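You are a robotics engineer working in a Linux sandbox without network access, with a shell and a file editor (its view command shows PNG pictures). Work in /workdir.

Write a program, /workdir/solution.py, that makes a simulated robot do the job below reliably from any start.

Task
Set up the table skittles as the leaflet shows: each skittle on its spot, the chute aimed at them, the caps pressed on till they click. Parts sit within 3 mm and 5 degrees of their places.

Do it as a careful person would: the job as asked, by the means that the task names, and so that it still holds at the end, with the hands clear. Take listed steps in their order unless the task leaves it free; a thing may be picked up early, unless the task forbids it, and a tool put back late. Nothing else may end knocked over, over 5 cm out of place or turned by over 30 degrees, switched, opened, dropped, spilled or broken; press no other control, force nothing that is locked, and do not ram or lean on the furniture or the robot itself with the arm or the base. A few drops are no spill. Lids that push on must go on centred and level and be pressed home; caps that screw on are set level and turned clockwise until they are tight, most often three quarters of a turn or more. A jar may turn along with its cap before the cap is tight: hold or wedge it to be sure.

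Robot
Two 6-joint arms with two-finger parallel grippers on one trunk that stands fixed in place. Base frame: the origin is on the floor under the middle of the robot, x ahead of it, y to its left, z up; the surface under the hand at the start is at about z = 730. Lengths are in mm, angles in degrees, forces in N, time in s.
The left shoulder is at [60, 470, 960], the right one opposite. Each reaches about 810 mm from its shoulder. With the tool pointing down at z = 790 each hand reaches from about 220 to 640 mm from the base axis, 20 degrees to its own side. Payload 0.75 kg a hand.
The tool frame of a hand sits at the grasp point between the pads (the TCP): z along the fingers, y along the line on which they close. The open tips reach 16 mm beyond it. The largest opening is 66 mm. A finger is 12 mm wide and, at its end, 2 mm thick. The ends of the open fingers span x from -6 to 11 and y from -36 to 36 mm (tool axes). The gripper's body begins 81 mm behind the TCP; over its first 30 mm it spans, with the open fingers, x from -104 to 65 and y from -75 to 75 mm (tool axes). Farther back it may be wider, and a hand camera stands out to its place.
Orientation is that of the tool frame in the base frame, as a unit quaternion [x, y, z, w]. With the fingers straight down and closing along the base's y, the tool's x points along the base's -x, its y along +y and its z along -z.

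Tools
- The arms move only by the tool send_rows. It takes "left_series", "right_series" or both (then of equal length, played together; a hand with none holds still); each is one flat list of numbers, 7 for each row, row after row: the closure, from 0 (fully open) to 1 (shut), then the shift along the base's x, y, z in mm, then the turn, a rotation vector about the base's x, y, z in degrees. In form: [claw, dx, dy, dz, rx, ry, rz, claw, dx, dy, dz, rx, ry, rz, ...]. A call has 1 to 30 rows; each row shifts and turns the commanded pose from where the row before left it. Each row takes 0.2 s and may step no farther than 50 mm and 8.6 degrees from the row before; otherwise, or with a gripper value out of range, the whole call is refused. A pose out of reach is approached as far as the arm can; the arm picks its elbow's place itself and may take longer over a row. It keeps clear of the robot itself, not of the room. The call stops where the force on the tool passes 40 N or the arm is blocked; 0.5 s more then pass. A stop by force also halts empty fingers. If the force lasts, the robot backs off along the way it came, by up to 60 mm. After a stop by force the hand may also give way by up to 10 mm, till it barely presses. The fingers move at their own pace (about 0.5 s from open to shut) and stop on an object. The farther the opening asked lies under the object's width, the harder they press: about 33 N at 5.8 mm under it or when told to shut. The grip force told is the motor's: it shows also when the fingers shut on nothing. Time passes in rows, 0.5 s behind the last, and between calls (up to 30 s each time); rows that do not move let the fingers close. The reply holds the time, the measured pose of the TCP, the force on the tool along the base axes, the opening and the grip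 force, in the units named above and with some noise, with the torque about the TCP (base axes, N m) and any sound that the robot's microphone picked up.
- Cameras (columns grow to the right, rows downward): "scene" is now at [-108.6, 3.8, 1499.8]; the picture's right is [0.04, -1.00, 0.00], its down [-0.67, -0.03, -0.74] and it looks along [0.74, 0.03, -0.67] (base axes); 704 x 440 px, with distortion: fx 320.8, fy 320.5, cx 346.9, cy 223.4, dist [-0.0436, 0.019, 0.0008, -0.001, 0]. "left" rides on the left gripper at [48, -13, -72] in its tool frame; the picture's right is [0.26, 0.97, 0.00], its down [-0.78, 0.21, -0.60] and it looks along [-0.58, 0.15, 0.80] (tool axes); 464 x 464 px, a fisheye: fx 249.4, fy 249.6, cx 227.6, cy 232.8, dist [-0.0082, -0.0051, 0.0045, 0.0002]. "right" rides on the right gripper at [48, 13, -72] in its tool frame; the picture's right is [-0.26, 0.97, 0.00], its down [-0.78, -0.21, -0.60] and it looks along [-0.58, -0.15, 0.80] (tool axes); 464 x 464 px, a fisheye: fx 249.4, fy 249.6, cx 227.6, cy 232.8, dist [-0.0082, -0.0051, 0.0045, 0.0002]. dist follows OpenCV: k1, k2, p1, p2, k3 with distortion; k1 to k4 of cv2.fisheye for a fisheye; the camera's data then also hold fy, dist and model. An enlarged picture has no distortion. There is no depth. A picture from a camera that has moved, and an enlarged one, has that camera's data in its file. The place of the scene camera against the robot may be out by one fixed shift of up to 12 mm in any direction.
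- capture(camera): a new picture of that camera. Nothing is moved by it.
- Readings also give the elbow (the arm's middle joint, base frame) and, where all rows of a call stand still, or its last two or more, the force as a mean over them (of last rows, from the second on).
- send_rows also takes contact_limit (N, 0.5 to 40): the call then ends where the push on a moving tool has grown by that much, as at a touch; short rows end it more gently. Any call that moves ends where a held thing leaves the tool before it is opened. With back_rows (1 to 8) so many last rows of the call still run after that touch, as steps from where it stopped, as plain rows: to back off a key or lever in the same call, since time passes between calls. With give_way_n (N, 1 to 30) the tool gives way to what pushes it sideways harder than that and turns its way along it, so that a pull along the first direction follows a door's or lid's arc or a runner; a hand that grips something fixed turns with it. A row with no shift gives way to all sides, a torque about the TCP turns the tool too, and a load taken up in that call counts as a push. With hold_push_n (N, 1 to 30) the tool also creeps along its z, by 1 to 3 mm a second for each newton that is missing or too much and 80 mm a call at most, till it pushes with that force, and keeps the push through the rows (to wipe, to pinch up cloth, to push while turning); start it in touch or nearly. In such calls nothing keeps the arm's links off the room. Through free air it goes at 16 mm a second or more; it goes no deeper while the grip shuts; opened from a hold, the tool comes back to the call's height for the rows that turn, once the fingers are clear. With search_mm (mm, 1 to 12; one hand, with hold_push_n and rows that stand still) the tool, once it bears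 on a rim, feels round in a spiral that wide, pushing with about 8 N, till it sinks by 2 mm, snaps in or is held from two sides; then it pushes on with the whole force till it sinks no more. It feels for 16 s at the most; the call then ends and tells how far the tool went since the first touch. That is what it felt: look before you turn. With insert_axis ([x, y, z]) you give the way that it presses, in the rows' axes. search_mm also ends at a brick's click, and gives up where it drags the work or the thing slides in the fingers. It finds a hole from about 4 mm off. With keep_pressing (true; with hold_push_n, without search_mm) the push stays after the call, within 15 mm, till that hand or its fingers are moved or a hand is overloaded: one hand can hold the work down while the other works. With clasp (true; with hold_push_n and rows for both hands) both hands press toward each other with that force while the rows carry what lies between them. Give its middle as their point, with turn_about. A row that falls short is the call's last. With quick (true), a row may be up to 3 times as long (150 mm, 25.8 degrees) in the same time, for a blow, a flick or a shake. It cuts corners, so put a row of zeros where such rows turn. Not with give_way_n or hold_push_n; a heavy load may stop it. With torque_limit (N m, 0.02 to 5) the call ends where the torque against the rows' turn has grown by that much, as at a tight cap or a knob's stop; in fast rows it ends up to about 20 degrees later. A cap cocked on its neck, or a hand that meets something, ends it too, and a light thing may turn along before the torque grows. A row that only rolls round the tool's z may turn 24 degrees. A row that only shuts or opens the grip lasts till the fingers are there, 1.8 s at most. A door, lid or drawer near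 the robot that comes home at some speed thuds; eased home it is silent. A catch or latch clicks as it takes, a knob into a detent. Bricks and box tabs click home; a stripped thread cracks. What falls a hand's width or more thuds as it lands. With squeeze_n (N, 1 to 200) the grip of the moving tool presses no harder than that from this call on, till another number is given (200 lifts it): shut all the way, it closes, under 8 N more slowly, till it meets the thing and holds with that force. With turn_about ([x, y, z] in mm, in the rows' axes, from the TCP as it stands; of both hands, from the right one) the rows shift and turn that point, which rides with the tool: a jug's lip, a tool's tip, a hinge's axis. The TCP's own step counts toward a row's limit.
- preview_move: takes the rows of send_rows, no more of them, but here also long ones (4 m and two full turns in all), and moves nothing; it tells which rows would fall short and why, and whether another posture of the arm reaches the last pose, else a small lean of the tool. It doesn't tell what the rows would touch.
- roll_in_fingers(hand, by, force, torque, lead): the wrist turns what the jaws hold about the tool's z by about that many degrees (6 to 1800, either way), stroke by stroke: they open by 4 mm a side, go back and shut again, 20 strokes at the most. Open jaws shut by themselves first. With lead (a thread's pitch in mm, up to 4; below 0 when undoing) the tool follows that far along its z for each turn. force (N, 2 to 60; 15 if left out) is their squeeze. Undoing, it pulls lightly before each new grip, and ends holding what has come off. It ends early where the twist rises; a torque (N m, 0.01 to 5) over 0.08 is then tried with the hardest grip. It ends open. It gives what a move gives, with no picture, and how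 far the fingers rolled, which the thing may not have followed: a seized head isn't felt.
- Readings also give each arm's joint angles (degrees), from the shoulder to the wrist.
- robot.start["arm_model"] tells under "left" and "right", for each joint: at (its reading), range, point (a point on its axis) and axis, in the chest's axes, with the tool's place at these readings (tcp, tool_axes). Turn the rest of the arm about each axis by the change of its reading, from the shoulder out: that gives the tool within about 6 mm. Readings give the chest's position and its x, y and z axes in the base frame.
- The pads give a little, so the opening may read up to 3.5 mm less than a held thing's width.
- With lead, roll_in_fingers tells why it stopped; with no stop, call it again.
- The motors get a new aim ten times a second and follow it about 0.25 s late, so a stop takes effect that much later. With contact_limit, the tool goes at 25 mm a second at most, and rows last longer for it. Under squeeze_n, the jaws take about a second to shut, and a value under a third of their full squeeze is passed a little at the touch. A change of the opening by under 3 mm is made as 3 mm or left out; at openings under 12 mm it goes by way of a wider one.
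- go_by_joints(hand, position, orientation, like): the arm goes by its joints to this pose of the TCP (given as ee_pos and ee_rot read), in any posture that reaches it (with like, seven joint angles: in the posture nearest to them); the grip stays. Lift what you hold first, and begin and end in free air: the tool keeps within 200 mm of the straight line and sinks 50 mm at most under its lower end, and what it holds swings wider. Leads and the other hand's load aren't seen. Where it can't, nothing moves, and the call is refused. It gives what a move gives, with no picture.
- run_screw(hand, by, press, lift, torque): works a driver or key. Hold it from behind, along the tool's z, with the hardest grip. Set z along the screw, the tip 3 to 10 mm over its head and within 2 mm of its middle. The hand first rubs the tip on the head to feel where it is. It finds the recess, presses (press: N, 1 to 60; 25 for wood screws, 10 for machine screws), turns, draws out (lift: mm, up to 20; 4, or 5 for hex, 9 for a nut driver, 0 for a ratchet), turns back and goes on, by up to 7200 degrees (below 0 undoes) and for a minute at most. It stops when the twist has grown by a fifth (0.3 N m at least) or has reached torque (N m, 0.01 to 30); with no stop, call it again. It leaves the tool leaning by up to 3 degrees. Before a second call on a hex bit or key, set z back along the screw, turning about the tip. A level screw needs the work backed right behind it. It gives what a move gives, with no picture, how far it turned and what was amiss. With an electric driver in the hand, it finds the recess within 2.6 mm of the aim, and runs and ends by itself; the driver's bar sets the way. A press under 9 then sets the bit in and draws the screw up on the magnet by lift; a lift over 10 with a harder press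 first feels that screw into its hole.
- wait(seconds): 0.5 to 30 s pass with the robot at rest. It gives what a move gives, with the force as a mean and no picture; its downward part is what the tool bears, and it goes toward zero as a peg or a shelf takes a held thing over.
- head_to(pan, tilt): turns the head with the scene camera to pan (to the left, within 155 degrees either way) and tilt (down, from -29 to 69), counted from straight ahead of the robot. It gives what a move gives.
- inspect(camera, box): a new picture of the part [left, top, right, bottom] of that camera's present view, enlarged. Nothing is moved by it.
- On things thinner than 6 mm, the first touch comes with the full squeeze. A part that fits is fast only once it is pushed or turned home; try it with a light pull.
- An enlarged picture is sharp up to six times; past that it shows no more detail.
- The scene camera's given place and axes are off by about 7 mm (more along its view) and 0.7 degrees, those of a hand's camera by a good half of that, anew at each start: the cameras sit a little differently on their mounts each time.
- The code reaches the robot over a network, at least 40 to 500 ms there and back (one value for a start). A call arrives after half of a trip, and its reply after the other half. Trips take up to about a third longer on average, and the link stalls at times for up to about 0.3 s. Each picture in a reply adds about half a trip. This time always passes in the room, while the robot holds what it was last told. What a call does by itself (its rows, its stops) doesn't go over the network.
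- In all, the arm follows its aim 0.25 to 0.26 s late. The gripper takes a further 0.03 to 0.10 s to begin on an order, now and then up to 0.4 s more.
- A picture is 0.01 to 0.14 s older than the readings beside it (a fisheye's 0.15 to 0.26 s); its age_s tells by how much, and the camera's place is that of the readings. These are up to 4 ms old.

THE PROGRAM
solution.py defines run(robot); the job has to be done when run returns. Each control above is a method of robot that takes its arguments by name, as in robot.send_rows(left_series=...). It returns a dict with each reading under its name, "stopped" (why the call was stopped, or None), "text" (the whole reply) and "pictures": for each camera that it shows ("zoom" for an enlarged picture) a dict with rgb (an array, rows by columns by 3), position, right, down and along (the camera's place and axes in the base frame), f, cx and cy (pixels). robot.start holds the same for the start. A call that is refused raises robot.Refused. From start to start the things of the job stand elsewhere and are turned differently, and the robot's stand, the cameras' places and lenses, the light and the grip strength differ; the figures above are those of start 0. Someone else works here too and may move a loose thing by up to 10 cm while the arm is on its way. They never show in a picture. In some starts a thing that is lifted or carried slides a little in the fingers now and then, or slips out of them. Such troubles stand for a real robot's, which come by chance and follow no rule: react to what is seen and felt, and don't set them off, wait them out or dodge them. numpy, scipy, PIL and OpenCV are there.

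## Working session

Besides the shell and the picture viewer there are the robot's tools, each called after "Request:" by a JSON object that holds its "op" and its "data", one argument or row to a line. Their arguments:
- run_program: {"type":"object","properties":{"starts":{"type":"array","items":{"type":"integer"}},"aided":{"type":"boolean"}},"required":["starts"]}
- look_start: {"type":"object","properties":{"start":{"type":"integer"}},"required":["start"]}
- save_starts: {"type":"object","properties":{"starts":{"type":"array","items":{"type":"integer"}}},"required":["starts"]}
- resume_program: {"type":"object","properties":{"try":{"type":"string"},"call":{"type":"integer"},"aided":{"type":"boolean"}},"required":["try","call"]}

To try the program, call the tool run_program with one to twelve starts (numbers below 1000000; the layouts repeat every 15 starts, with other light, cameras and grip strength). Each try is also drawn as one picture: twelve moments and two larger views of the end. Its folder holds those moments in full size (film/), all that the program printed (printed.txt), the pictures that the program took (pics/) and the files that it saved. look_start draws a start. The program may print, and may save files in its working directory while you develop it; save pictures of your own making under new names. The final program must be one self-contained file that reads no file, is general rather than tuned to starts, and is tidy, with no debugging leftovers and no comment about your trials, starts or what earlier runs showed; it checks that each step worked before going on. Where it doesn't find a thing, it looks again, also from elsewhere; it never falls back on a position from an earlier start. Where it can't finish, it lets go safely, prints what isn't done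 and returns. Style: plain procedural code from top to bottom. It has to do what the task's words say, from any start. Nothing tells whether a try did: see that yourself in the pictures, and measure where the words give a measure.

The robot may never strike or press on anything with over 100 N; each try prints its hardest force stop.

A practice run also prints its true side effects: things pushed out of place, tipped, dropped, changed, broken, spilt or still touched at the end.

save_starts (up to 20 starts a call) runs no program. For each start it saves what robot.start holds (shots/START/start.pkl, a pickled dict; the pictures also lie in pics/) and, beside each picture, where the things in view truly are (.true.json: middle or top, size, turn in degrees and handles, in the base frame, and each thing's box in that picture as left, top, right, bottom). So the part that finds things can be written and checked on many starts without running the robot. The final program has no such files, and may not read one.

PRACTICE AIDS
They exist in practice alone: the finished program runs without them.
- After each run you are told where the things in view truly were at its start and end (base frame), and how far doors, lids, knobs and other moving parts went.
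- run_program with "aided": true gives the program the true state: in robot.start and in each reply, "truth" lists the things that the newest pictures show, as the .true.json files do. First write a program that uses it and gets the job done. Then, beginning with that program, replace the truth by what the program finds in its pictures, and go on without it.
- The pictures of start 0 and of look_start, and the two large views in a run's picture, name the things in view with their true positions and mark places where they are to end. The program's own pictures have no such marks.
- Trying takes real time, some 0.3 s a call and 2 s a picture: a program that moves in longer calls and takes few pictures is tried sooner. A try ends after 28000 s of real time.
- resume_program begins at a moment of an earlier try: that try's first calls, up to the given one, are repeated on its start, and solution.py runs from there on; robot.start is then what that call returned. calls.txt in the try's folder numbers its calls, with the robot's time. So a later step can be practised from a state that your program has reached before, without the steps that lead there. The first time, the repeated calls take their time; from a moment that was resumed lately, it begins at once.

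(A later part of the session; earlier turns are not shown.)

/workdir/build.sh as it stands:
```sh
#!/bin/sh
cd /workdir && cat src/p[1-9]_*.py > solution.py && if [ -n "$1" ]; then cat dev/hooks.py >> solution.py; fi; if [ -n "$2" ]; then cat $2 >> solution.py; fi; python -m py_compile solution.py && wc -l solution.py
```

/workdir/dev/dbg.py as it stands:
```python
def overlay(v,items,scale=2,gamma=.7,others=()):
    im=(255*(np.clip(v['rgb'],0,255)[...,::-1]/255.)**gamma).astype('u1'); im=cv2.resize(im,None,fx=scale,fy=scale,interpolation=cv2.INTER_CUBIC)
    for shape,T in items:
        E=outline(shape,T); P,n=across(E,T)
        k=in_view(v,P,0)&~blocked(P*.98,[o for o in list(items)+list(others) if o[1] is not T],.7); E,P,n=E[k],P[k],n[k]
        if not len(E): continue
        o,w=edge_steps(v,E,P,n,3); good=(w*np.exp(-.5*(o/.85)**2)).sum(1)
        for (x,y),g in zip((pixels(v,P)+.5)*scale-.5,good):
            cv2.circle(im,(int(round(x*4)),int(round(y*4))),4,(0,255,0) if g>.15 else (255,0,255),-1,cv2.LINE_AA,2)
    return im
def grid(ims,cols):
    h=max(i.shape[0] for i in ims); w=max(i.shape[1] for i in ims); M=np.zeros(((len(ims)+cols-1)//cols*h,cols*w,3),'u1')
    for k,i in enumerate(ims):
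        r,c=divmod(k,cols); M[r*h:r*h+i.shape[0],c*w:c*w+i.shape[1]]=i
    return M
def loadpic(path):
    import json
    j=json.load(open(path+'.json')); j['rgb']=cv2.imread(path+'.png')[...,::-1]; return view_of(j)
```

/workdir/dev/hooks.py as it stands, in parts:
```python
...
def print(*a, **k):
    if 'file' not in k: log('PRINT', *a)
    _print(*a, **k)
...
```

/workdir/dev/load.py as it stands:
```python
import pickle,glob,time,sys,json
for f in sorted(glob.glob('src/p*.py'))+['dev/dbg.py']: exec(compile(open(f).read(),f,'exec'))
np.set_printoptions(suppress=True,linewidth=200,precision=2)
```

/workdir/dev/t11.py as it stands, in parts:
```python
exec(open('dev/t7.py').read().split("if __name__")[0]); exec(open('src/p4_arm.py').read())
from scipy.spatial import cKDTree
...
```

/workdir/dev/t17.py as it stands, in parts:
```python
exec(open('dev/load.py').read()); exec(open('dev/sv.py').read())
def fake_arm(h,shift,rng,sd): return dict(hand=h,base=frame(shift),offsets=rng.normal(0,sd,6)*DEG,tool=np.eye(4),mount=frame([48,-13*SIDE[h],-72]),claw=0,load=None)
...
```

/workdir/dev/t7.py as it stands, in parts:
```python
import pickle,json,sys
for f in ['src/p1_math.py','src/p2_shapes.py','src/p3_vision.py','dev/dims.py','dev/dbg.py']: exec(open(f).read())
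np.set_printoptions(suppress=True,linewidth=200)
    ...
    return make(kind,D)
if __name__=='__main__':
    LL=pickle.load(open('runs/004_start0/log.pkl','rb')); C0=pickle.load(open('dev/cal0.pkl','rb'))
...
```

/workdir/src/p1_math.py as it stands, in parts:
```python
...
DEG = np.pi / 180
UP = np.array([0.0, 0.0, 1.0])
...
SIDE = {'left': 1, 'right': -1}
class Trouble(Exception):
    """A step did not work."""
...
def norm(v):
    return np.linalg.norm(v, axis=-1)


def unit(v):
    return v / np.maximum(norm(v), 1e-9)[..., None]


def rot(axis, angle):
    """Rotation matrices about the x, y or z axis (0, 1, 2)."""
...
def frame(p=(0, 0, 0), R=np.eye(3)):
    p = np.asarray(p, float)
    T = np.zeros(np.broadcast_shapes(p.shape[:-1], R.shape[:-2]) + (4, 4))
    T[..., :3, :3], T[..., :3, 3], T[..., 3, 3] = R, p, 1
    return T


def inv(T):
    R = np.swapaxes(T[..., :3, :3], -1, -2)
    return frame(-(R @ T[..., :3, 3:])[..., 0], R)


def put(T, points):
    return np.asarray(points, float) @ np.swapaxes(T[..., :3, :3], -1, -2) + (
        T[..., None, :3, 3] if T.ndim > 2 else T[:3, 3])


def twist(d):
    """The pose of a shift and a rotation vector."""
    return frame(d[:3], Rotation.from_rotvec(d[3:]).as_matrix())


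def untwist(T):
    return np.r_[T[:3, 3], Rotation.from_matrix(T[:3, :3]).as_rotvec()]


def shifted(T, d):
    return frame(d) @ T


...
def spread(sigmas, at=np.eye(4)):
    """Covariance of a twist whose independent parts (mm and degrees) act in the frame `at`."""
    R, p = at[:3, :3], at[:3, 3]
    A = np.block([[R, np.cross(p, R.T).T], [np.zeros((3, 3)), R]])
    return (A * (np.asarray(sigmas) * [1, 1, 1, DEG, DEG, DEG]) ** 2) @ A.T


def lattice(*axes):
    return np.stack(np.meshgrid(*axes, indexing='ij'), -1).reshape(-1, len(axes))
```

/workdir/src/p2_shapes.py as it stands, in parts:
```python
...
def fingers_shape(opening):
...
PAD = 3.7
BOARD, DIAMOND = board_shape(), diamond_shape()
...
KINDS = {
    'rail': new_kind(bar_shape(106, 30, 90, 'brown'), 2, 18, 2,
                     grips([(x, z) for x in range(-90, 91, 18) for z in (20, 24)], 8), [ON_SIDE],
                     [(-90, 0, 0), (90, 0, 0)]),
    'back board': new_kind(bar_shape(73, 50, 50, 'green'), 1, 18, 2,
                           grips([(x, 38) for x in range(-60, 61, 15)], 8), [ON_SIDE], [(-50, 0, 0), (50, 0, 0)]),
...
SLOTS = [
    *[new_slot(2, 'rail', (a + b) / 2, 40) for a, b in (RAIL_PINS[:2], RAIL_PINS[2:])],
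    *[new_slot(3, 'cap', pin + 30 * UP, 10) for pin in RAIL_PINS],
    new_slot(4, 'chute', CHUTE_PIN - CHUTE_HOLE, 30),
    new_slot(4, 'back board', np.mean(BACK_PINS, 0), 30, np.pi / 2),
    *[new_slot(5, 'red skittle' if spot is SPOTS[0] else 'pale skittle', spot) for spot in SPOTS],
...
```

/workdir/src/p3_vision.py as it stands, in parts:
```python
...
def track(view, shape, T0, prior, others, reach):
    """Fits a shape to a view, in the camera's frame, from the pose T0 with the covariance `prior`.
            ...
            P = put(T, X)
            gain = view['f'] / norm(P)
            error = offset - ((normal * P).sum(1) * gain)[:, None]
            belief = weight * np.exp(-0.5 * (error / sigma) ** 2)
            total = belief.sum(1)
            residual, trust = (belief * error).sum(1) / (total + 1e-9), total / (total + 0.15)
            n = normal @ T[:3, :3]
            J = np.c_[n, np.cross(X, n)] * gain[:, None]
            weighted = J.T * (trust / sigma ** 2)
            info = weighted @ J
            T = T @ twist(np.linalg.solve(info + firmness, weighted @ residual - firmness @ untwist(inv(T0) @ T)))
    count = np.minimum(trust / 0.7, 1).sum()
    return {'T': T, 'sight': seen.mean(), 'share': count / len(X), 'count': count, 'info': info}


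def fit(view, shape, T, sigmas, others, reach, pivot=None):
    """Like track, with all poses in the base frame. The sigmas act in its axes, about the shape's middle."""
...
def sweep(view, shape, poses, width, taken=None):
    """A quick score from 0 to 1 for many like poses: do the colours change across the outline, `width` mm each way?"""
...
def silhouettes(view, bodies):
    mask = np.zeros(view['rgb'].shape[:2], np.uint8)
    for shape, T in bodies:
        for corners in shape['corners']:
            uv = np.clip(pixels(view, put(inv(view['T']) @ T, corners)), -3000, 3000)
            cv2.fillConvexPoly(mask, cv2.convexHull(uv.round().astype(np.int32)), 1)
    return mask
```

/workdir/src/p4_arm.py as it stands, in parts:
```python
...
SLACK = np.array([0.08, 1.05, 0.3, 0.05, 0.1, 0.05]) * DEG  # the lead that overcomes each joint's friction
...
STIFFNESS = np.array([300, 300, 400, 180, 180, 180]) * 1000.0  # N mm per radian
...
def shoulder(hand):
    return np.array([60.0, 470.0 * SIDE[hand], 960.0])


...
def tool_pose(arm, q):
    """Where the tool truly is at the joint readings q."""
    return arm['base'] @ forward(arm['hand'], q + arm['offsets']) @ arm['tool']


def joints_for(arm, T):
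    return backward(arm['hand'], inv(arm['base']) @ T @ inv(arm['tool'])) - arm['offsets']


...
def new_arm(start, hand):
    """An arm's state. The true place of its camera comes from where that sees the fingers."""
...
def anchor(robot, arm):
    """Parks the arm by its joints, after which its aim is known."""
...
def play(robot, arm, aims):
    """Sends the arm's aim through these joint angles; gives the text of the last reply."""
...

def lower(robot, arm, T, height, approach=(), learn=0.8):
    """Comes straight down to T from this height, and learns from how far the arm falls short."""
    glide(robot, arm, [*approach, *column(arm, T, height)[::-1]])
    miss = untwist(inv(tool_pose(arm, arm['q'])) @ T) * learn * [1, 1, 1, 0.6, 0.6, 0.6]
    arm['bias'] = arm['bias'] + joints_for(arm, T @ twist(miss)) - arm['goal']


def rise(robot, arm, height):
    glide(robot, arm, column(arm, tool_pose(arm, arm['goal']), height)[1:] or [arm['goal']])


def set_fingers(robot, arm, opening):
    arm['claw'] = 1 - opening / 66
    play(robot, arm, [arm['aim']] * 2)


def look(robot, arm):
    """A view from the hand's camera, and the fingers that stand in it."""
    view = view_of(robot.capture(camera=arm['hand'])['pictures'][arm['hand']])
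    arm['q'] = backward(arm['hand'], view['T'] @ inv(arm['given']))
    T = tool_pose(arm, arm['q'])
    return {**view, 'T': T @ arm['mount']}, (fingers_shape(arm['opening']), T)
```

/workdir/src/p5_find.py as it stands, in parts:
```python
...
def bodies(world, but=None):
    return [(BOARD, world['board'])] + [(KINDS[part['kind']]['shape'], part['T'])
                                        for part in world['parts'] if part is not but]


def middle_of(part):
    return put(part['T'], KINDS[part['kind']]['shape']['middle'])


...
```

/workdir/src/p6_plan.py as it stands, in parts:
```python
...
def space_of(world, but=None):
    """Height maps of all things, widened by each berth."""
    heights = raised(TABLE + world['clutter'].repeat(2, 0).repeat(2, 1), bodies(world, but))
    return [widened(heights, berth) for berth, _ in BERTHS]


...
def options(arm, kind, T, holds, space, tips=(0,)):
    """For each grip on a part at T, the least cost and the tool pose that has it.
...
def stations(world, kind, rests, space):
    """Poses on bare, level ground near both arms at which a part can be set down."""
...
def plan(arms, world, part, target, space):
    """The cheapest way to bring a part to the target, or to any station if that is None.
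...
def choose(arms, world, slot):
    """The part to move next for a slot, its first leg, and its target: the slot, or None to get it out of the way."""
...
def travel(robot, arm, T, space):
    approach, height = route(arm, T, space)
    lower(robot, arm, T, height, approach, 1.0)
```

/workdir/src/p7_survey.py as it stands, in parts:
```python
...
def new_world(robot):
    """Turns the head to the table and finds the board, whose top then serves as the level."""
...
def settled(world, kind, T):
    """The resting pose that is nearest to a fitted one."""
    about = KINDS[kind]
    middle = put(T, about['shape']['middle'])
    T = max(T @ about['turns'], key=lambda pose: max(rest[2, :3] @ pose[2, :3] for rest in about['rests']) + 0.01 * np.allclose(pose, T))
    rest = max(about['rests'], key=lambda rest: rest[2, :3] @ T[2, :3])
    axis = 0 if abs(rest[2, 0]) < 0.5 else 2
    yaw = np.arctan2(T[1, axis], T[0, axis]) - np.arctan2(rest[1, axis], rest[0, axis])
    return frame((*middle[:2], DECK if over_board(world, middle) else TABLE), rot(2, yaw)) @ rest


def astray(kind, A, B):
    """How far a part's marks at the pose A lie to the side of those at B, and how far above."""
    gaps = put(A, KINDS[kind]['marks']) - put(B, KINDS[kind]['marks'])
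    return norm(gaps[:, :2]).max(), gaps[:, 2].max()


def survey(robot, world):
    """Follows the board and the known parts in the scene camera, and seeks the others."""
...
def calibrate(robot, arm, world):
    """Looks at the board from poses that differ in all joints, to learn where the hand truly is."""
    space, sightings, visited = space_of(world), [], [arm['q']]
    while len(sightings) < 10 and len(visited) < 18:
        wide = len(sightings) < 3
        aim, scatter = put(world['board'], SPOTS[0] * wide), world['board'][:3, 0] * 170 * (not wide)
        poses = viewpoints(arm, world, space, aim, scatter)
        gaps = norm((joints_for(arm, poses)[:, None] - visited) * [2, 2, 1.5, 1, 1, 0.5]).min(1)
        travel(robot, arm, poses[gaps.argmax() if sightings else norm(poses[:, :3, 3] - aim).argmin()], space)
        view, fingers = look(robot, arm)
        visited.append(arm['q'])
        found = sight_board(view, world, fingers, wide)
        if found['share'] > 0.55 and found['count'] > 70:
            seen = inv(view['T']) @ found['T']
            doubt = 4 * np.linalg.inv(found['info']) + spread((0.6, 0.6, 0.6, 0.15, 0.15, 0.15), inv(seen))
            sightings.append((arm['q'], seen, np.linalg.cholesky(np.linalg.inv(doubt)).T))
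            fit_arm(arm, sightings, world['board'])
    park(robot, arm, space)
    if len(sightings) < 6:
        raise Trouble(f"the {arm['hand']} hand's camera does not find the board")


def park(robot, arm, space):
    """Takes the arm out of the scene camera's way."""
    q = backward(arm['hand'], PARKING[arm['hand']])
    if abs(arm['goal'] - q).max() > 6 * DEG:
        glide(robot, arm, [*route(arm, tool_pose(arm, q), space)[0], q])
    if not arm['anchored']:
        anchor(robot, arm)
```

```bash
cd /workdir && cat > dev/see.py <<'E'
exec(open('dev/load.py').read())
def run_dir(tag): return sorted(glob.glob('runs/'+tag+'*'))[0] if not tag.startswith('runs') else tag
def load_run(tag):
    d=run_dir(tag); st,cal=pickle.load(open(d+'/state.pkl','rb'))
    pics=[p[:-4] for p in sorted(glob.glob(d+'/pics/*.png'),key=lambda p:int(p.split('/')[-1].split('_')[0])) if p.endswith(('left.png','right.png')) and not p.split('/')[-1].startswith('000')]
    looks=[s for s in st if not isinstance(s[1],str)]
    pics=pics[len(pics)-len(looks):] if len(pics)>len(looks) else pics
    return d,{s[0]:(p,s[1],s[2]) for p,s in zip(pics,looks)},{s[0]:pickle.loads(s[2]) for s in st if isinstance(s[1],str)},cal
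def shape_of(n): return BOARD if n=='board' else KINDS[n]['shape']
if __name__=='__main__':
    d,looks,worlds,cal=load_run(sys.argv[1]); scale=float(sys.argv[2]); ims=[]; crop=None
    for a in sys.argv[3:]:
        if ',' in a: crop=[int(int(x)*scale) for x in a.split(',')]; continue
        p,T,items=looks[int(a)]; v=loadpic(p); last={}
        for it in items[1:]:
            if it[0]!='other': last[it[0]]=(shape_of(it[0]),it[2])
        im=overlay(v,[(fingers_shape(items[0][1]),items[0][2]),*last.values()],scale)
        if crop: im=im[crop[1]:crop[3],crop[0]:crop[2]].copy()
        cv2.putText(im,a,(5,20),0,.7,(0,255,255),2); ims.append(im)
    cv2.imwrite('v/see.jpg',grid(ims,min(len(ims),max(1,int(1900//ims[0].shape[1])))),[1,88])
E
export OMP_NUM_THREADS=1 OPENBLAS_NUM_THREADS=1; python dev/see.py 012 2 133 135
```

```text
(no output)
```

View /workdir/v/see.jpg

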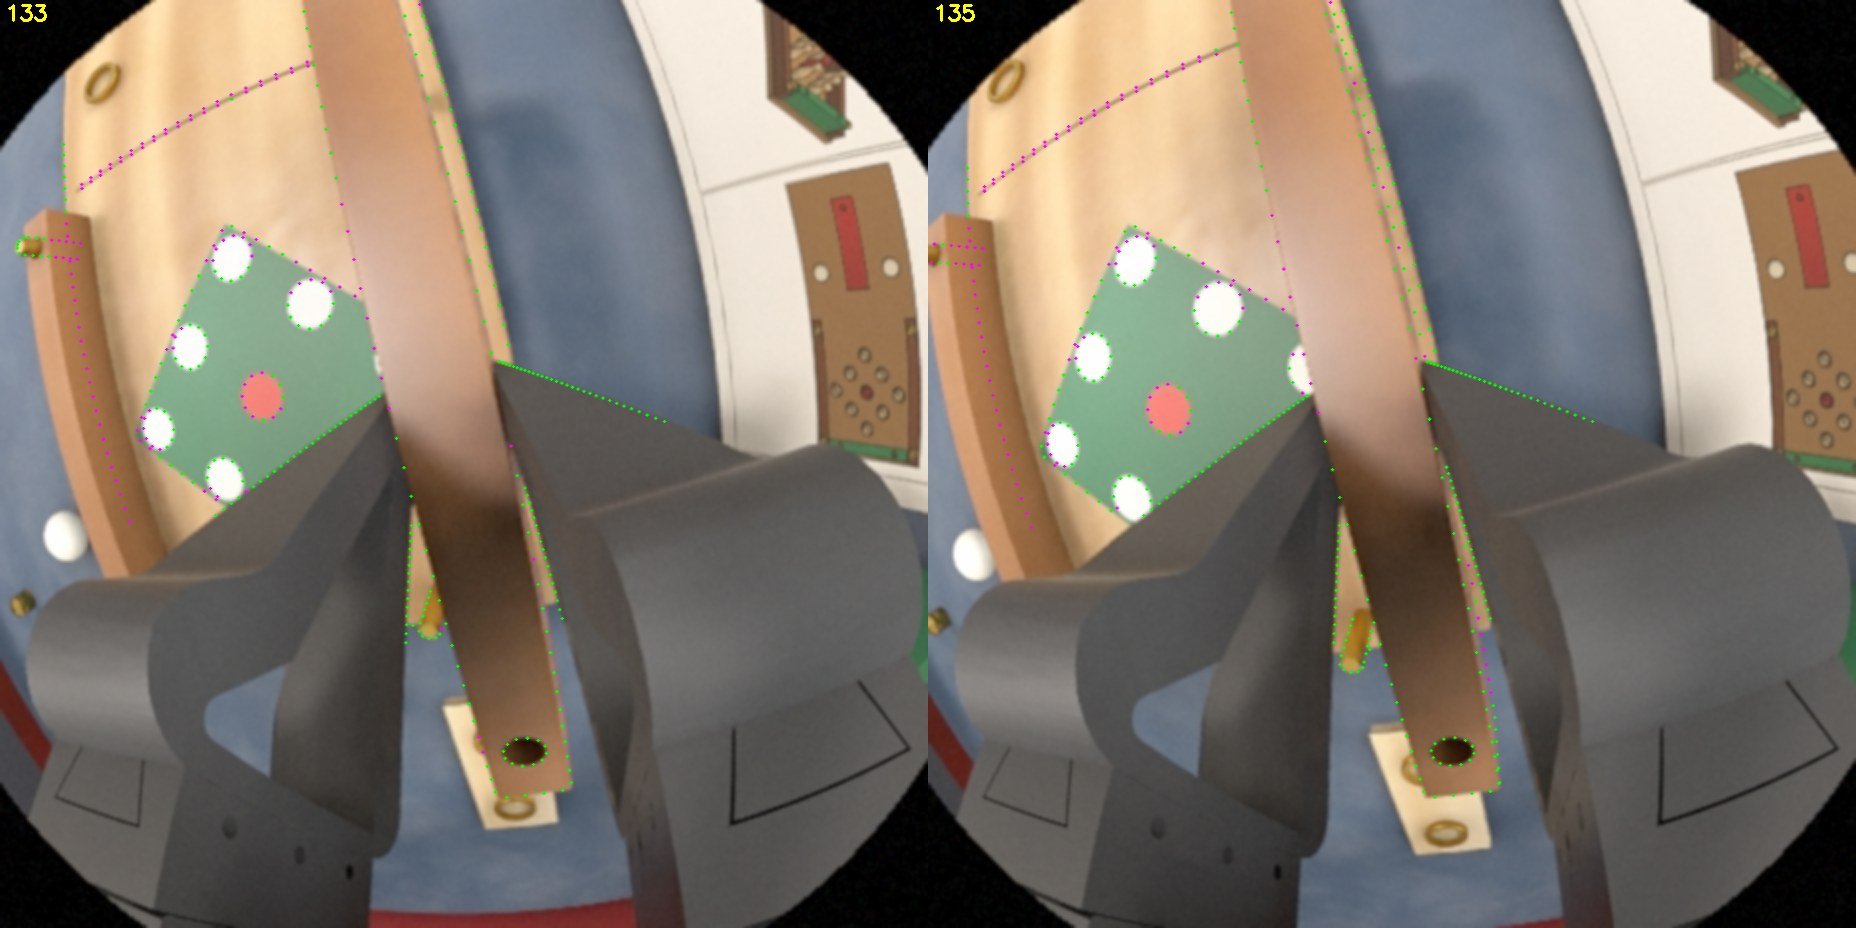

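```bash
cd /workdir && python - <<'E'
def sub(f,a,b):
    s=open(f).read(); assert a in s,(f,a); open(f,'w').write(s.replace(a,b))
sub('src/p3_vision.py',"weighted = J.T * (trust / sigma ** 2)","weighted = J.T * (trust / sigma ** 2) * 0.2")
sub('src/p7_survey.py',"doubt = 4 * np.linalg.inv(found['info'])","doubt = np.linalg.inv(found['info'])")
sub('src/p4_arm.py',"approach=(), learn=0.8)","approach=(), learn=0.5)")
sub('src/p6_plan.py',"lower(robot, arm, T, height, approach, 1.0)","lower(robot, arm, T, height, approach, 0.8)")
sub('src/p7_survey.py',"""    T = max(T @ about['turns'], key=lambda pose: max(rest[2, :3] @ pose[2, :3] for rest in about['rests']) + 0.01 * np.allclose(pose, T))
    rest = max(about['rests'], key=lambda rest: rest[2, :3] @ T[2, :3])
""","""    alike = T @ about['turns']
    nearness = alike[:, 2, :3] @ np.array(about['rests'])[:, 2, :3].T
    turn, way = np.unravel_index(nearness.argmax(), nearness.shape)
    T, rest = alike[turn], about['rests'][way]
""")
E
cat > src/p8_skills.py <<'E'


# ---------------------------------------------------------------- picking and placing

PINCH = frame((PAD, 0, 8))
NUDGES = ((0, 0), (0, 0), (2, 0), (-2, 0), (0, 1.5), (0, -1.5), (3.8, 0), (-3.8, 0))  # along and across the jaws


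def clearance(kind, T, tool):
    """How far the tool must rise for its finger tips to be above a part at T."""
    about = KINDS[kind]
    return put(T, np.vstack(about['shape']['corners']))[:, 2].max() - put(tool, about['hand'])[:, 2].min() + 3


def see_load(view, fingers, arm):
    """Measures how the held part sits in the fingers: as it was gripped, unless the picture tells of a slide."""
    load, tool = arm['load'], fingers[1]
    shape, to_camera = KINDS[load['kind']]['shape'], inv(view['T']) @ tool

    def follow(held, doubt):
        prior = spread(doubt * np.array([1, 0.5, 1, 1.2, 1.2, 0.8]), inv(held) @ PINCH)
        found = track(view, shape, to_camera @ held, prior, [(fingers[0], to_camera)], 5)
        change = untwist(inv(to_camera @ held) @ found['T'])
        return {**found, 'T': inv(to_camera) @ found['T'], 'surprise': change @ np.linalg.solve(prior, change)}

    found = follow(load['gripped'], load['doubt'])
    slid = load['doubt'] > 1 or found['surprise'] > 12
    if found['surprise'] > 12:
        found = follow(found['T'], 3)
    if found['share'] < 0.85:
        slides = lattice(np.arange(-15, 16, 1.5), [0], np.arange(-6, 16, 1.5))
        guesses, hidden = [], silhouettes(view, [fingers])
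        for angle in np.arange(-39, 40, 3) * DEG:
            poses = PINCH @ frame(slides, rot(1, angle)) @ inv(PINCH) @ load['gripped']
            scores = sweep(view, shape, tool @ poses, 1, hidden)
            guesses.append((scores.max(), poses[scores.argmax()]))
        other = follow(max(guesses, key=lambda guess: guess[0])[1], 3)
        if other['share'] > found['share'] + 0.12:
            found, slid = other, True
    if arm['opening'] < 6 or found['share'] < 0.4:
        raise Trouble(f"the {load['kind']} is not in the fingers as it should be")
    load.update(held=found['T'], doubt=1, gripped=found['T'] if slid else load['gripped'])


def load_pose(arm):
    return tool_pose(arm, arm['q']) @ arm['load']['held']


def pick(robot, world, part, leg, space):
    """Comes down on a part, steering by the hand's camera, grips it and lifts it."""
    arm, kind, about = leg['arm'], part['kind'], KINDS[part['kind']]
    T, grip = part['T'], inv(part['T']) @ leg['start']
    clear = clearance(kind, T, leg['start'])
    arm['claw'] = 1 - about['opening'] / 66
    travel(robot, arm, shifted(leg['start'], (clear + 25) * UP), space)
    for height, drop, reach in ((clear + 3, 22, 11), (0, clear + 3, 5)):
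        view, fingers = look(robot, arm)
        found = fit(view, about['shape'], T, (5, 5, 0.7, 0.3, 0.3, 3), [*bodies(world, part), fingers], reach)
        if found['share'] < 0.65:
            forget(world, part)
            world['refuted'].append((kind, middle_of(part)))
            raise Trouble(f'the {kind} is not where it was seen')
        T = found['T']
        lower(robot, arm, shifted(T @ grip, height * UP), drop)
    for attempt in range(4):
        miss = (tool_pose(arm, arm['q']) - T @ grip)[:3, 3]
        if norm(miss * [1, 1, 0.8]) < 1.8 + 0.3 * attempt:
            break
        lower(robot, arm, T @ grip, 9, learn=0.4)
    miss = untwist(inv(tool_pose(arm, arm['q']) @ PINCH) @ T @ grip @ PINCH) * [1, 0, 1, 0, 1, 0]
    held = PINCH @ twist(miss) @ inv(PINCH) @ inv(leg['hold'])
    set_fingers(robot, arm, 0)
    if not about['width'] - 9 < arm['opening'] < about['width'] + 6:
        raise Trouble(f'the grip missed the {kind}')
    arm['load'] = {'kind': kind, 'held': held, 'gripped': held, 'doubt': 3 if abs(leg['start'][2, 1]) > 0.2 else 1}
    rise(robot, arm, 20)
    see_load(*look(robot, arm), arm)


def hang(robot, arm, to, height, drop, learn=0.4):
    """Lowers the held part, by `drop`, till it is this high above the pose `to`."""
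    lower(robot, arm, shifted(to, height * UP) @ inv(arm['load']['held']), drop, learn=learn)
    return astray(arm['load']['kind'], load_pose(arm), to)


def touch_down(robot, arm, to, drop, tolerance):
    """Lowers the held part till it stands at `to`; lifts it again where it came down too far to the side."""
    for attempt in range(7):
        side, above = hang(robot, arm, to, 0, 9 if attempt else drop)
        depth = 0
        while above > 1.2 and depth < 4 and side < 2 * tolerance:
            depth += min(above, 3)
            side, above = hang(robot, arm, to, -depth, 0, learn=0)
        if side < tolerance + 0.1 * attempt:
            return


def see_place(robot, arm, world, part, to):
    """Looks at the held part and at the board; gives the pose `to` on the board as this hand must aim at it."""
    view, fingers = look(robot, arm)
    see_load(view, fingers, arm)
    others = [*bodies(world, part)[1:], fingers, (KINDS[part['kind']]['shape'], load_pose(arm))]
    found = fit(view, BOARD, world['board'], (4, 4, 1.5, 0.5, 0.5, 1), others, 8, to[:3, 3])
    if found['share'] < 0.45 or found['count'] < 25:
        raise Trouble('the board is not where it was seen')
    return found['T'] @ inv(world['board']) @ to


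def press(robot, arm, to):
    """Pushes the held cap straight down, harder step by step; tells whether it clicked."""
    idle, push = arm['force'], np.zeros(3)
    for force in np.arange(5, 46, 4):
        push[2] = -force
        q = joints_for(arm, shifted(to, min(astray('cap', load_pose(arm), to)[1] - 2, 9) * UP) @ inv(arm['load']['held']))
        levers = (tool_pose(arm, q + 1e-4 * np.eye(6))[:, :3, 3] - tool_pose(arm, q)[:3, 3]) / 1e-4
        arm['goal'] = q
        if 'click' in play(robot, arm, [q + arm['bias'] + arm['way'] * SLACK + levers @ push / STIFFNESS] * 2):
            return True
        felt = arm['force'] - idle
        if felt[2] > 31:
            break
        push[:2] += 0.4 * felt[:2]
    return False


def mate(robot, arm, world, part, to, aim, entry):
    """Threads the held part on its pins, trying a little to each side if need be, and brings it home."""
    kind = part['kind']
    for along_jaws, across_jaws in NUDGES:
        across_way = unit(tool_pose(arm, arm['q'])[:3, 1] * [1, 1, 0])
        nudge = along_jaws * np.cross(across_way, UP) + across_jaws * across_way
        hang(robot, arm, shifted(aim, nudge), entry + 7, 9)
        if kind == 'cap':
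            hang(robot, arm, shifted(aim, nudge), entry - 3, 10, learn=0)
            if press(robot, arm, aim):
                return aim
        else:
            hang(robot, arm, shifted(aim, nudge), entry - 11, 18, learn=0)
            aim = see_place(robot, arm, world, part, to)
            if astray(kind, load_pose(arm), aim)[1] < entry - 5:
                hang(robot, arm, shifted(aim, nudge), 0, entry - 11, learn=0)
                return aim
        hang(robot, arm, aim, entry + 8, 9)
        aim = see_place(robot, arm, world, part, to)
    raise Trouble(f'the {kind} does not go on')


def release(robot, arm, to):
    kind = arm['load']['kind']
    set_fingers(robot, arm, KINDS[kind]['opening'])
    arm['load'] = None
    rise(robot, arm, clearance(kind, to, tool_pose(arm, arm['goal'])) + 10)


def set_down(robot, arm, part, to, space):
    """Sets the held part down on bare ground."""
    travel(robot, arm, shifted(to, 25 * UP) @ inv(arm['load']['held']), space)
    see_load(*look(robot, arm), arm)
    touch_down(robot, arm, to, 25, 5)
    part['T'] = shifted(to, (load_pose(arm) - to)[:3, 3] * [1, 1, 0])
    release(robot, arm, to)


def put_in(robot, arm, world, part, to, slot, space):
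    """Sets the held part in its slot, lets go and checks how it sits."""
    kind, entry = part['kind'], slot['entry']
    travel(robot, arm, shifted(to, (entry + 30) * UP) @ inv(arm['load']['held']), space)
    hang(robot, arm, see_place(robot, arm, world, part, to), entry + 9, 21, learn=0.5)
    aim = see_place(robot, arm, world, part, to)
    if entry:
        aim = mate(robot, arm, world, part, to, aim, entry)
    else:
        touch_down(robot, arm, aim, 9, 1.1)
    part['T'] = to
    release(robot, arm, aim)
    view, fingers = look(robot, arm)
    shape, shift = KINDS[kind]['shape'], aim @ inv(to)
    others = [(other, shift @ T) for other, T in bodies(world, part)] + [fingers]
    board = fit(view, BOARD, others[0][1], (3, 3, 1.5, 0.5, 0.5, 1), [*others[1:], (shape, aim)], 5, aim[:3, 3])['T']
    found = fit(view, shape, board @ inv(world['board']) @ to, (3, 3, 0.2, 0.2, 0.2, 2), [(BOARD, board), *others[1:]], 5)
    part['T'] = world['board'] @ inv(board) @ found['T']
    if found['share'] < 0.5 or astray(kind, part['T'], to)[0] > (2.6 if entry else 2.0):
        raise Trouble(f'the {kind} does not sit in its place')
    part['slot'] = slot


def move(robot, arms, world, part, leg, target, slot):
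    """Brings a part to its slot, in several legs if need be, or out of the way if there is no target."""
    space = space_of(world, part)
    for _ in range(4):
        arm = leg['arm']
        pick(robot, world, part, leg, space)
        if leg['arrives']:
            return put_in(robot, arm, world, part, leg['to'], slot, space)
        set_down(robot, arm, part, leg['to'], space)
        leg = None if target is None else plan(arms, world, part, target, space)[1]
        if not leg:
            return
        if leg['arm'] is not arm:
            park(robot, arm, space_of(world))


def recover(robot, arm, world, part):
    """Sets a part that the hand still holds down on bare ground; opens the hand in any case."""
    if arm['load']:
        kind, space = part['kind'], space_of(world, part)
        try:
            rise(robot, arm, 50)
            see_load(*look(robot, arm), arm)
            hold = inv(arm['load']['held'])[None]
            ends = [options(arm, kind, T, hold, space) for T in stations(world, kind, KINDS[kind]['rests'], space)]
            cost, pose = min(ends, key=lambda end: end[0][0], default=([np.inf], None))
            if np.isfinite(cost[0]):
                set_down(robot, arm, part, pose[0] @ arm['load']['held'], space)
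        except Trouble as trouble:
            print(trouble)
    if arm['claw'] == 1:
        set_fingers(robot, arm, KINDS[part['kind']]['opening'])
        arm['load'] = None
E
cat > src/p9_main.py <<'E'


# ---------------------------------------------------------------- the job

def open_slots(world):
    """The empty slots in the leaflet's order: the near rail before the far one, else the far slots first."""
    def order(slot):
        place = (world['board'] @ slot['T'])[:3, 3]
        return slot['step'], place[0] if slot['kind'] == 'rail' else -min(norm(place - shoulder(hand)) for hand in SIDE)

    return sorted((slot for slot in SLOTS if not any(part['slot'] is slot for part in world['parts'])), key=order)


def run(robot):
    arms = {hand: new_arm(robot.start, hand) for hand in SIDE}
    for arm in arms.values():
        anchor(robot, arm)
    world = new_world(robot)
    survey(robot, world)
    for arm in arms.values():
        calibrate(robot, arm, world)
    tries = []
    while True:
        survey(robot, world)
        slots = [slot for slot in open_slots(world) if tries.count(id(slot)) < 2]
        if not slots:
            break
        slot = slots[0]
        tries.append(id(slot))
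        part, leg, target = choose(arms, world, slot)
        if not leg:
            print(f"no way to the {slot['kind']}")
            continue
        try:
            move(robot, arms, world, part, leg, target, slot)
        except Trouble as trouble:
            print(trouble)
            for arm in arms.values():
                recover(robot, arm, world, part)
        for arm in arms.values():
            park(robot, arm, space_of(world))
    print('not done:', [slot['kind'] for slot in open_slots(world)])
E
python - <<'E'
def sub(f,a,b):
    s=open(f).read(); assert a in s,(f,a); open(f,'w').write(s.replace(a,b))
sub('/workdir/src/p5_find.py',"def middle_of(part):","""def forget(world, part):
    world['parts'] = [other for other in world['parts'] if other is not part]


def middle_of(part):""")
E
export OMP_NUM_THREADS=1 OPENBLAS_NUM_THREADS=1; cat dev/t14.py; ./build.sh dev; (python dev/t14.py 0 1 2 3 4 5 6 7 > /tmp/a.txt & python dev/t14.py 8 9 10 11 12 13 14 > /tmp/b.txt; wait); cat /tmp/a.txt /tmp/b.txt | cut -c1-200
```

```text
exec(open('dev/load.py').read()); exec(open('dev/sv.py').read())
NAMES={'side rail':'rail','green back board':'back board','red chute':'chute','cream ball':'ball'}
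for s in map(int,sys.argv[1:]):
    v,truth=survey_data(s); t0=time.time()
    f=search_board(v)
    B=frame([*f['T'][:2,3],DECK],rot(2,heading(f['T']))); v['T']=B@inv(f['T'])@v['T']
    world=dict(board=B,parts=[],refuted=[])
    search_missing(v,world); dt=time.time()-t0
    A=[];Bp=[];miss=[]
    for t in truth[1:]:
        k=NAMES.get(t['name'],t['name']); c=[put(p['T'],KINDS[k]['shape']['middle']) for p in world['parts'] if p['kind']==k]
        c=min(c,key=lambda c:norm(c-t['centre']),default=np.zeros(3))
        if norm(c-t['centre'])<35: A.append(c[:2]);Bp.append(t['centre'][:2])
        else: miss.append(k)
    A=np.array(A);Bp=np.array(Bp); M=np.linalg.lstsq(np.c_[A,np.ones(len(A))],Bp,rcond=None)[0]; res=norm(np.c_[A,np.ones(len(A))]@M-Bp)
    sh=[fit(v,KINDS[p['kind']]['shape'],p['T'],STANDING,bodies(world,p),3)['share'] for p in world['parts']]
    print(s,'t %.0f board %.2f'%(dt,f['share']),'miss',miss,[k for k in KINDS if missing(world,k)],'shift',(A-Bp).mean(0),'raw dev %.1f affine res %.1f'%(norm(A-Bp-(A-Bp).mean(0)).max(),res.max()),'minshare %.2f'%min(sh),[p['T'][:2,3].round().astype(int).tolist() for p in world['parts'] if p['kind']=='cap'],flush=True)
    world['clutter'],world['top']=clutter(v,world)
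    pickle.dump((v,world),open(f'dev/w{s}.pkl','wb'))
1535 solution.py
0 t 19 board 0.88 miss [] [] shift [ 7.33 16.33] raw dev 2.2 affine res 1.1 minshare 0.92 [[387, -376], [502, -388], [369, -438], [269, -251]]
1 t 18 board 0.89 miss [] [] shift [-1.52 -6.71] raw dev 1.4 affine res 0.8 minshare 0.90 [[422, -370], [373, -408], [381, -294], [491, -522]]
2 t 18 board 0.85 miss [] [] shift [-15.25   0.35] raw dev 3.7 affine res 1.2 minshare 0.93 [[518, -450], [322, -362], [378, -406], [298, -524]]
3 t 18 board 0.85 miss [] [] shift [-5.33 -3.  ] raw dev 5.9 affine res 1.5 minshare 0.78 [[484, -423], [543, -541], [256, -395], [627, -352]]
4 t 19 board 0.80 miss [] [] shift [11.33  3.45] raw dev 2.2 affine res 0.6 minshare 0.96 [[531, -328], [456, -336], [425, -427], [487, -372]]
5 t 18 board 0.88 miss [] [] shift [-4.94 -2.04] raw dev 2.5 affine res 1.5 minshare 0.82 [[474, -350], [388, -398], [300, -351], [659, -388]]
6 t 17 board 0.90 miss [] [] shift [-0.14  6.86] raw dev 5.0 affine res 1.3 minshare 0.92 [[518, -467], [373, -355], [517, -359], [522, -409]]
7 t 16 board 0.86 miss [] [] shift [  8.02 -18.98] raw dev 8.2 affine res 0.8 minshare 0.69 [[530, -379], [344, -228], [456, -381], [408, -307]]
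8 t 18 board 0.86 miss [] [] shift [-6.92  0.61] raw dev 2.3 affine res 0.8 minshare 0.92 [[346, -355], [428, -369], [286, -282], [477, -535]]
9 t 19 board 0.89 miss [] [] shift [-7.92 12.77] raw dev 2.2 affine res 0.7 minshare 0.96 [[378, -404], [342, -504], [517, -375], [483, -346]]
10 t 17 board 0.88 miss [] [] shift [5.01 1.66] raw dev 6.1 affine res 1.0 minshare 0.86 [[374, -515], [528, -371], [432, -385], [305, -370]]
11 t 17 board 0.83 miss [] [] shift [-4.84  5.3 ] raw dev 3.3 affine res 1.3 minshare 0.97 [[345, -424], [515, -461], [361, -363], [462, -346]]
12 t 16 board 0.88 miss [] [] shift [-11.07 -10.24] raw dev 8.6 affine res 0.9 minshare 0.94 [[510, -423], [254, -255], [382, -360], [229, -295]]
13 t 18 board 0.89 miss [] [] shift [-5.23  3.22] raw dev 2.7 affine res 0.9 minshare 0.82 [[488, -527], [544, -495], [383, -393], [624, -331]]
14 t 17 board 0.84 miss [] [] shift [-8.   -0.67] raw dev 2.3 affine res 1.0 minshare 0.95 [[354, -379], [296, -363], [367, -497], [408, -478]]
```

Request:
{"op": "run_program", "data": {
  "starts": [0]
}}

```text
start 0: the program crashed; ended at 2509 s after 1406 calls; force stops 1, the hardest at 40 N; side effects: none; picture: runs/013_start0/film.png
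truly, at the start (base frame, mm): skittle board middle [525.0, -70.0, 759.0], turned -90.0 degrees; side rail middle [656.0, 55.0, 745.0], turned -92.0 degrees; side rail middle [663.0, -181.0, 745.0], turned -92.0 degrees; green back board middle [778.0, -389.0, 755.0], turned 44.0 degrees; red chute middle [733.0, 377.0, 762.0], turned 153.0 degrees; pale skittle middle [514.0, 222.0, 766.0], turned 55.0 degrees; pale skittle middle [459.0, 215.0, 766.0], turned 146.0 degrees; pale skittle middle [463.0, 317.0, 766.0], turned 124.0 degrees; pale skittle middle [585.0, 218.0, 766.0], turned -116.0 degrees; red skittle middle [638.0, 224.0, 766.0], turned -178.0 degrees; pale skittle middle [509.0, 290.0, 766.0], turned -72.0 degrees; pale skittle middle [362.0, 203.0, 766.0], turned 10.0 degrees; pale skittle middle [393.0, 139.0, 766.0], turned -105.0 degrees; pale skittle middle [287.0, 284.0, 766.0], turned -173.0 degrees; cream ball middle [518.0, -337.0, 744.0], turned -151.0 degrees; cream ball middle [366.0, -224.0, 744.0], turned -175.0 degrees
truly, at the end (base frame, mm): skittle board middle [389.0, -75.0, 759.0], turned -125.0 degrees; side rail middle [396.0, -212.0, 763.0], turned -124.0 degrees; side rail middle [257.0, -117.0, 763.0], turned -125.0 degrees; green back board middle [273.0, -243.0, 773.0], turned -35.0 degrees; red chute middle [302.0, 89.0, 762.0], turned 59.0 degrees; pale skittle middle [316.0, -131.0, 784.0], turned 155.0 degrees; pale skittle middle [361.0, -160.0, 784.0], turned 141.0 degrees; pale skittle middle [284.0, -177.0, 784.0], turned -106.0 degrees; pale skittle middle [371.0, -202.0, 784.0], turned 121.0 degrees; red skittle middle [292.0, -197.0, 768.0], turned -173.0 degrees; pale skittle middle [407.0, -59.0,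 758.0], turned -127.0 degrees; pale skittle middle [356.0, -123.0, 784.0], turned 110.0 degrees; pale skittle middle [292.0, -105.0, 758.0], turned -40.0 degrees; pale skittle middle [252.0, -204.0, 758.0], turned -118.0 degrees; cream ball middle [518.0, -337.0, 744.0], turned -151.0 degrees; brass cap middle [302.0, -10.0, 739.0], turned -86.0 degrees
the cap does not go on
the right arm was stopped: stopped in row 5 (right hand): the arm was blocked; the commanded pose is now the measured one
the right arm was stopped: stopped in row 6 (right hand): the arm was blocked; the commanded pose is now the measured one
the right arm was stopped: stopped in row 8 (right hand): the arm was blocked; the commanded pose is now the measured one
the cap does not go on
the cap does not go on
the cap does not go on
the grip missed the cap
the cap does not go on
the cap is not where it was seen
the chute does not go on
the chute does not go on
the pale skittle does not sit in its place
the pale skittle does not sit in its place
the pale skittle is not where it was seen
the pale skittle does not sit in its place
no way to the pale skittle
the board is not where it was seen
the pale skittle is not where it was seen
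no way to the red skittle
the pale skittle is not where it was seen
no way to the pale skittle
no way to the pale skittle
the ball is not where it was seen
no way to the back board
no way to the pale skittle
the ball is not where it was seen
Traceback (most recent call last):
  File "solution.py", line 1533, in run
    try: _run(Spy(robot))
         ~~~~^^^^^^^^^^^^
  File "solution.py", line 1453, in run
    park(robot, arm, space_of(world))
    ~~~~^^^^^^^^^^^^^^^^^^^^^^^^^^^^^
  File "solution.py", line 1191, in park
    glide(robot, arm, [*route(arm, tool_pose(arm, q), space)[0], q])
    ~~~~~^^^^^^^^^^^^^^^^^^^^^^^^^^^^^^^^^^^^^^^^^^^^^^^^^^^^^^^^^^^
  File "solution.py", line 649, in glide
    return play(robot, arm, aims + aims[-1:])
  File "solution.py", line 1481, in g
    r = f(*a, **k)
  File "solution.py", line 633, in play
    raise Trouble(f"the {arm['hand']} arm was stopped: {reply['stopped']}")
<run_path>.Trouble: the right arm was stopped: stopped in row 7 (right hand): the force on the tool passed its limit at 40 N (the readings are from after the stop); the commanded pose is now the measured one
```

```bash
cd /workdir && grep -E "PICK|PLACED|PRINT|SURVEY|TEXT" runs/013_start0/log.txt | cut -c1-165 | head -60
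```

```text
   8     5 SURVEY [531.1 -53.7] -90.0 missing [] fallen [] filled 0
  73   239 SURVEY [531.1 -53.7] -90.0 missing [] fallen [] filled 0
  73   239 PICK rail right [ 669.9 -164.8  745. ] hold [39.7  0.  32. ] tilt 22 tip 22 q [ 26.  67.  38. -12.  58. 120.] -> [ 447.1 -164.2  748. ] True
 104   289 PLACED rail [-0.3 -0.3 -0. ] yaw -0.1
 108   298 SURVEY [531.2 -53.7] -90.0 missing [] fallen [] filled 1
 108   298 PICK rail left [662.7  71.3 745. ] hold [41.9  0.  30.6] tilt 34 tip -30 q [ -29.   68.   38.  -10.   39. -114.] -> [340.   0. 730.] False
 126   347 PICK rail right [340.9  -0.3 745. ] hold [24.7  0.  29.7] tilt 25 tip 0 q [ 51.  39.  96.  34.  31. 110.] -> [ 615.1 -164.2  748. ] True
 148   388 PLACED rail [-0.7  0.7 -0. ] yaw -0.2
 152   399 SURVEY [531.2 -53.7] -90.0 missing [] fallen [] filled 2
 152   399 PICK cap right [ 501.9 -387.9  739.2] hold [ 9.   0.  16.9] tilt 32 tip 0 q [ -4.  36. 112.  61.  35.  60.] -> [615.1 -74.3 778. ] True
 173   437    TEXT ['heard: snap'] None
 285   556 PRINT the cap does not go on
 286   557    TEXT ['stops so far: 1', 'stopped in row 5 (right hand): the arm was blocked; the commanded pose is now the measured one'] stopped in row 5 (right hand
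 286   557 PRINT the right arm was stopped: stopped in row 5 (right hand): the arm was blocked; the commanded pose is now the measured one
 287   558    TEXT ['stops so far: 1'] None
 288   565    TEXT ['stops so far: 1'] None
 289   571    TEXT ['stops so far: 1'] None
 292   572 SURVEY [533.1 -48.8] -92.9 missing [] fallen [] filled 2
 292   572 PICK cap right [ 387.1 -375.7  739.2] hold [ 9.   0.  16.9] tilt 32 tip 0 q [ 31.  26. 138. -92.  30. -34.] -> [616.  -73.5 778. ] True
 293   580    TEXT ['stops so far: 1'] None
 294   584    TEXT ['stops so far: 1'] None
 296   586    TEXT ['stops so far: 1'] None
 298   588    TEXT ['stops so far: 1'] None
 299   590    TEXT ['stops so far: 1'] None
 300   592    TEXT ['stops so far: 1'] None
 302   598    TEXT ['stops so far: 1'] None
 303   605    TEXT ['stops so far: 1'] None
 304   610    TEXT ['stops so far: 1'] None
 306   612    TEXT ['stops so far: 1'] None
 308   614    TEXT ['stops so far: 1'] None
 309   615    TEXT ['stops so far: 1'] None
 310   616    TEXT ['stops so far: 1'] None
 311   617    TEXT ['stops so far: 1'] None
 312   618    TEXT ['stops so far: 1'] None
 313   619    TEXT ['stops so far: 1'] None
 314   620    TEXT ['stops so far: 1'] None
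 315   621    TEXT ['stops so far: 1'] None
 316   622    TEXT ['stops so far: 1'] None
 317   623    TEXT ['stops so far: 1'] None
 318   624    TEXT ['stops so far: 1'] None
 319   625    TEXT ['stops so far: 1'] None
 320   626    TEXT ['stops so far: 1'] None
 321   628    TEXT ['stops so far: 1'] None
 323   630    TEXT ['stops so far: 1'] None
 324   631    TEXT ['stops so far: 1'] None
 325   632    TEXT ['stops so far: 1'] None
 326   633    TEXT ['stops so far: 1'] None
 327   634    TEXT ['stops so far: 1'] None
 328   635    TEXT ['stops so far: 1'] None
 329   636    TEXT ['stops so far: 1'] None
 330   637    TEXT ['stops so far: 1'] None
 331   639    TEXT ['stops so far: 1'] None
 333   641    TEXT ['stops so far: 1'] None
 334   642    TEXT ['stops so far: 1'] None
 335   643    TEXT ['stops so far: 1'] None
 336   644    TEXT ['stops so far: 1'] None
 337   645    TEXT ['stops so far: 1'] None
 338   646    TEXT ['stops so far: 1'] None
 339   647    TEXT ['stops so far: 1'] None
 340   648    TEXT ['stops so far: 1'] None
```

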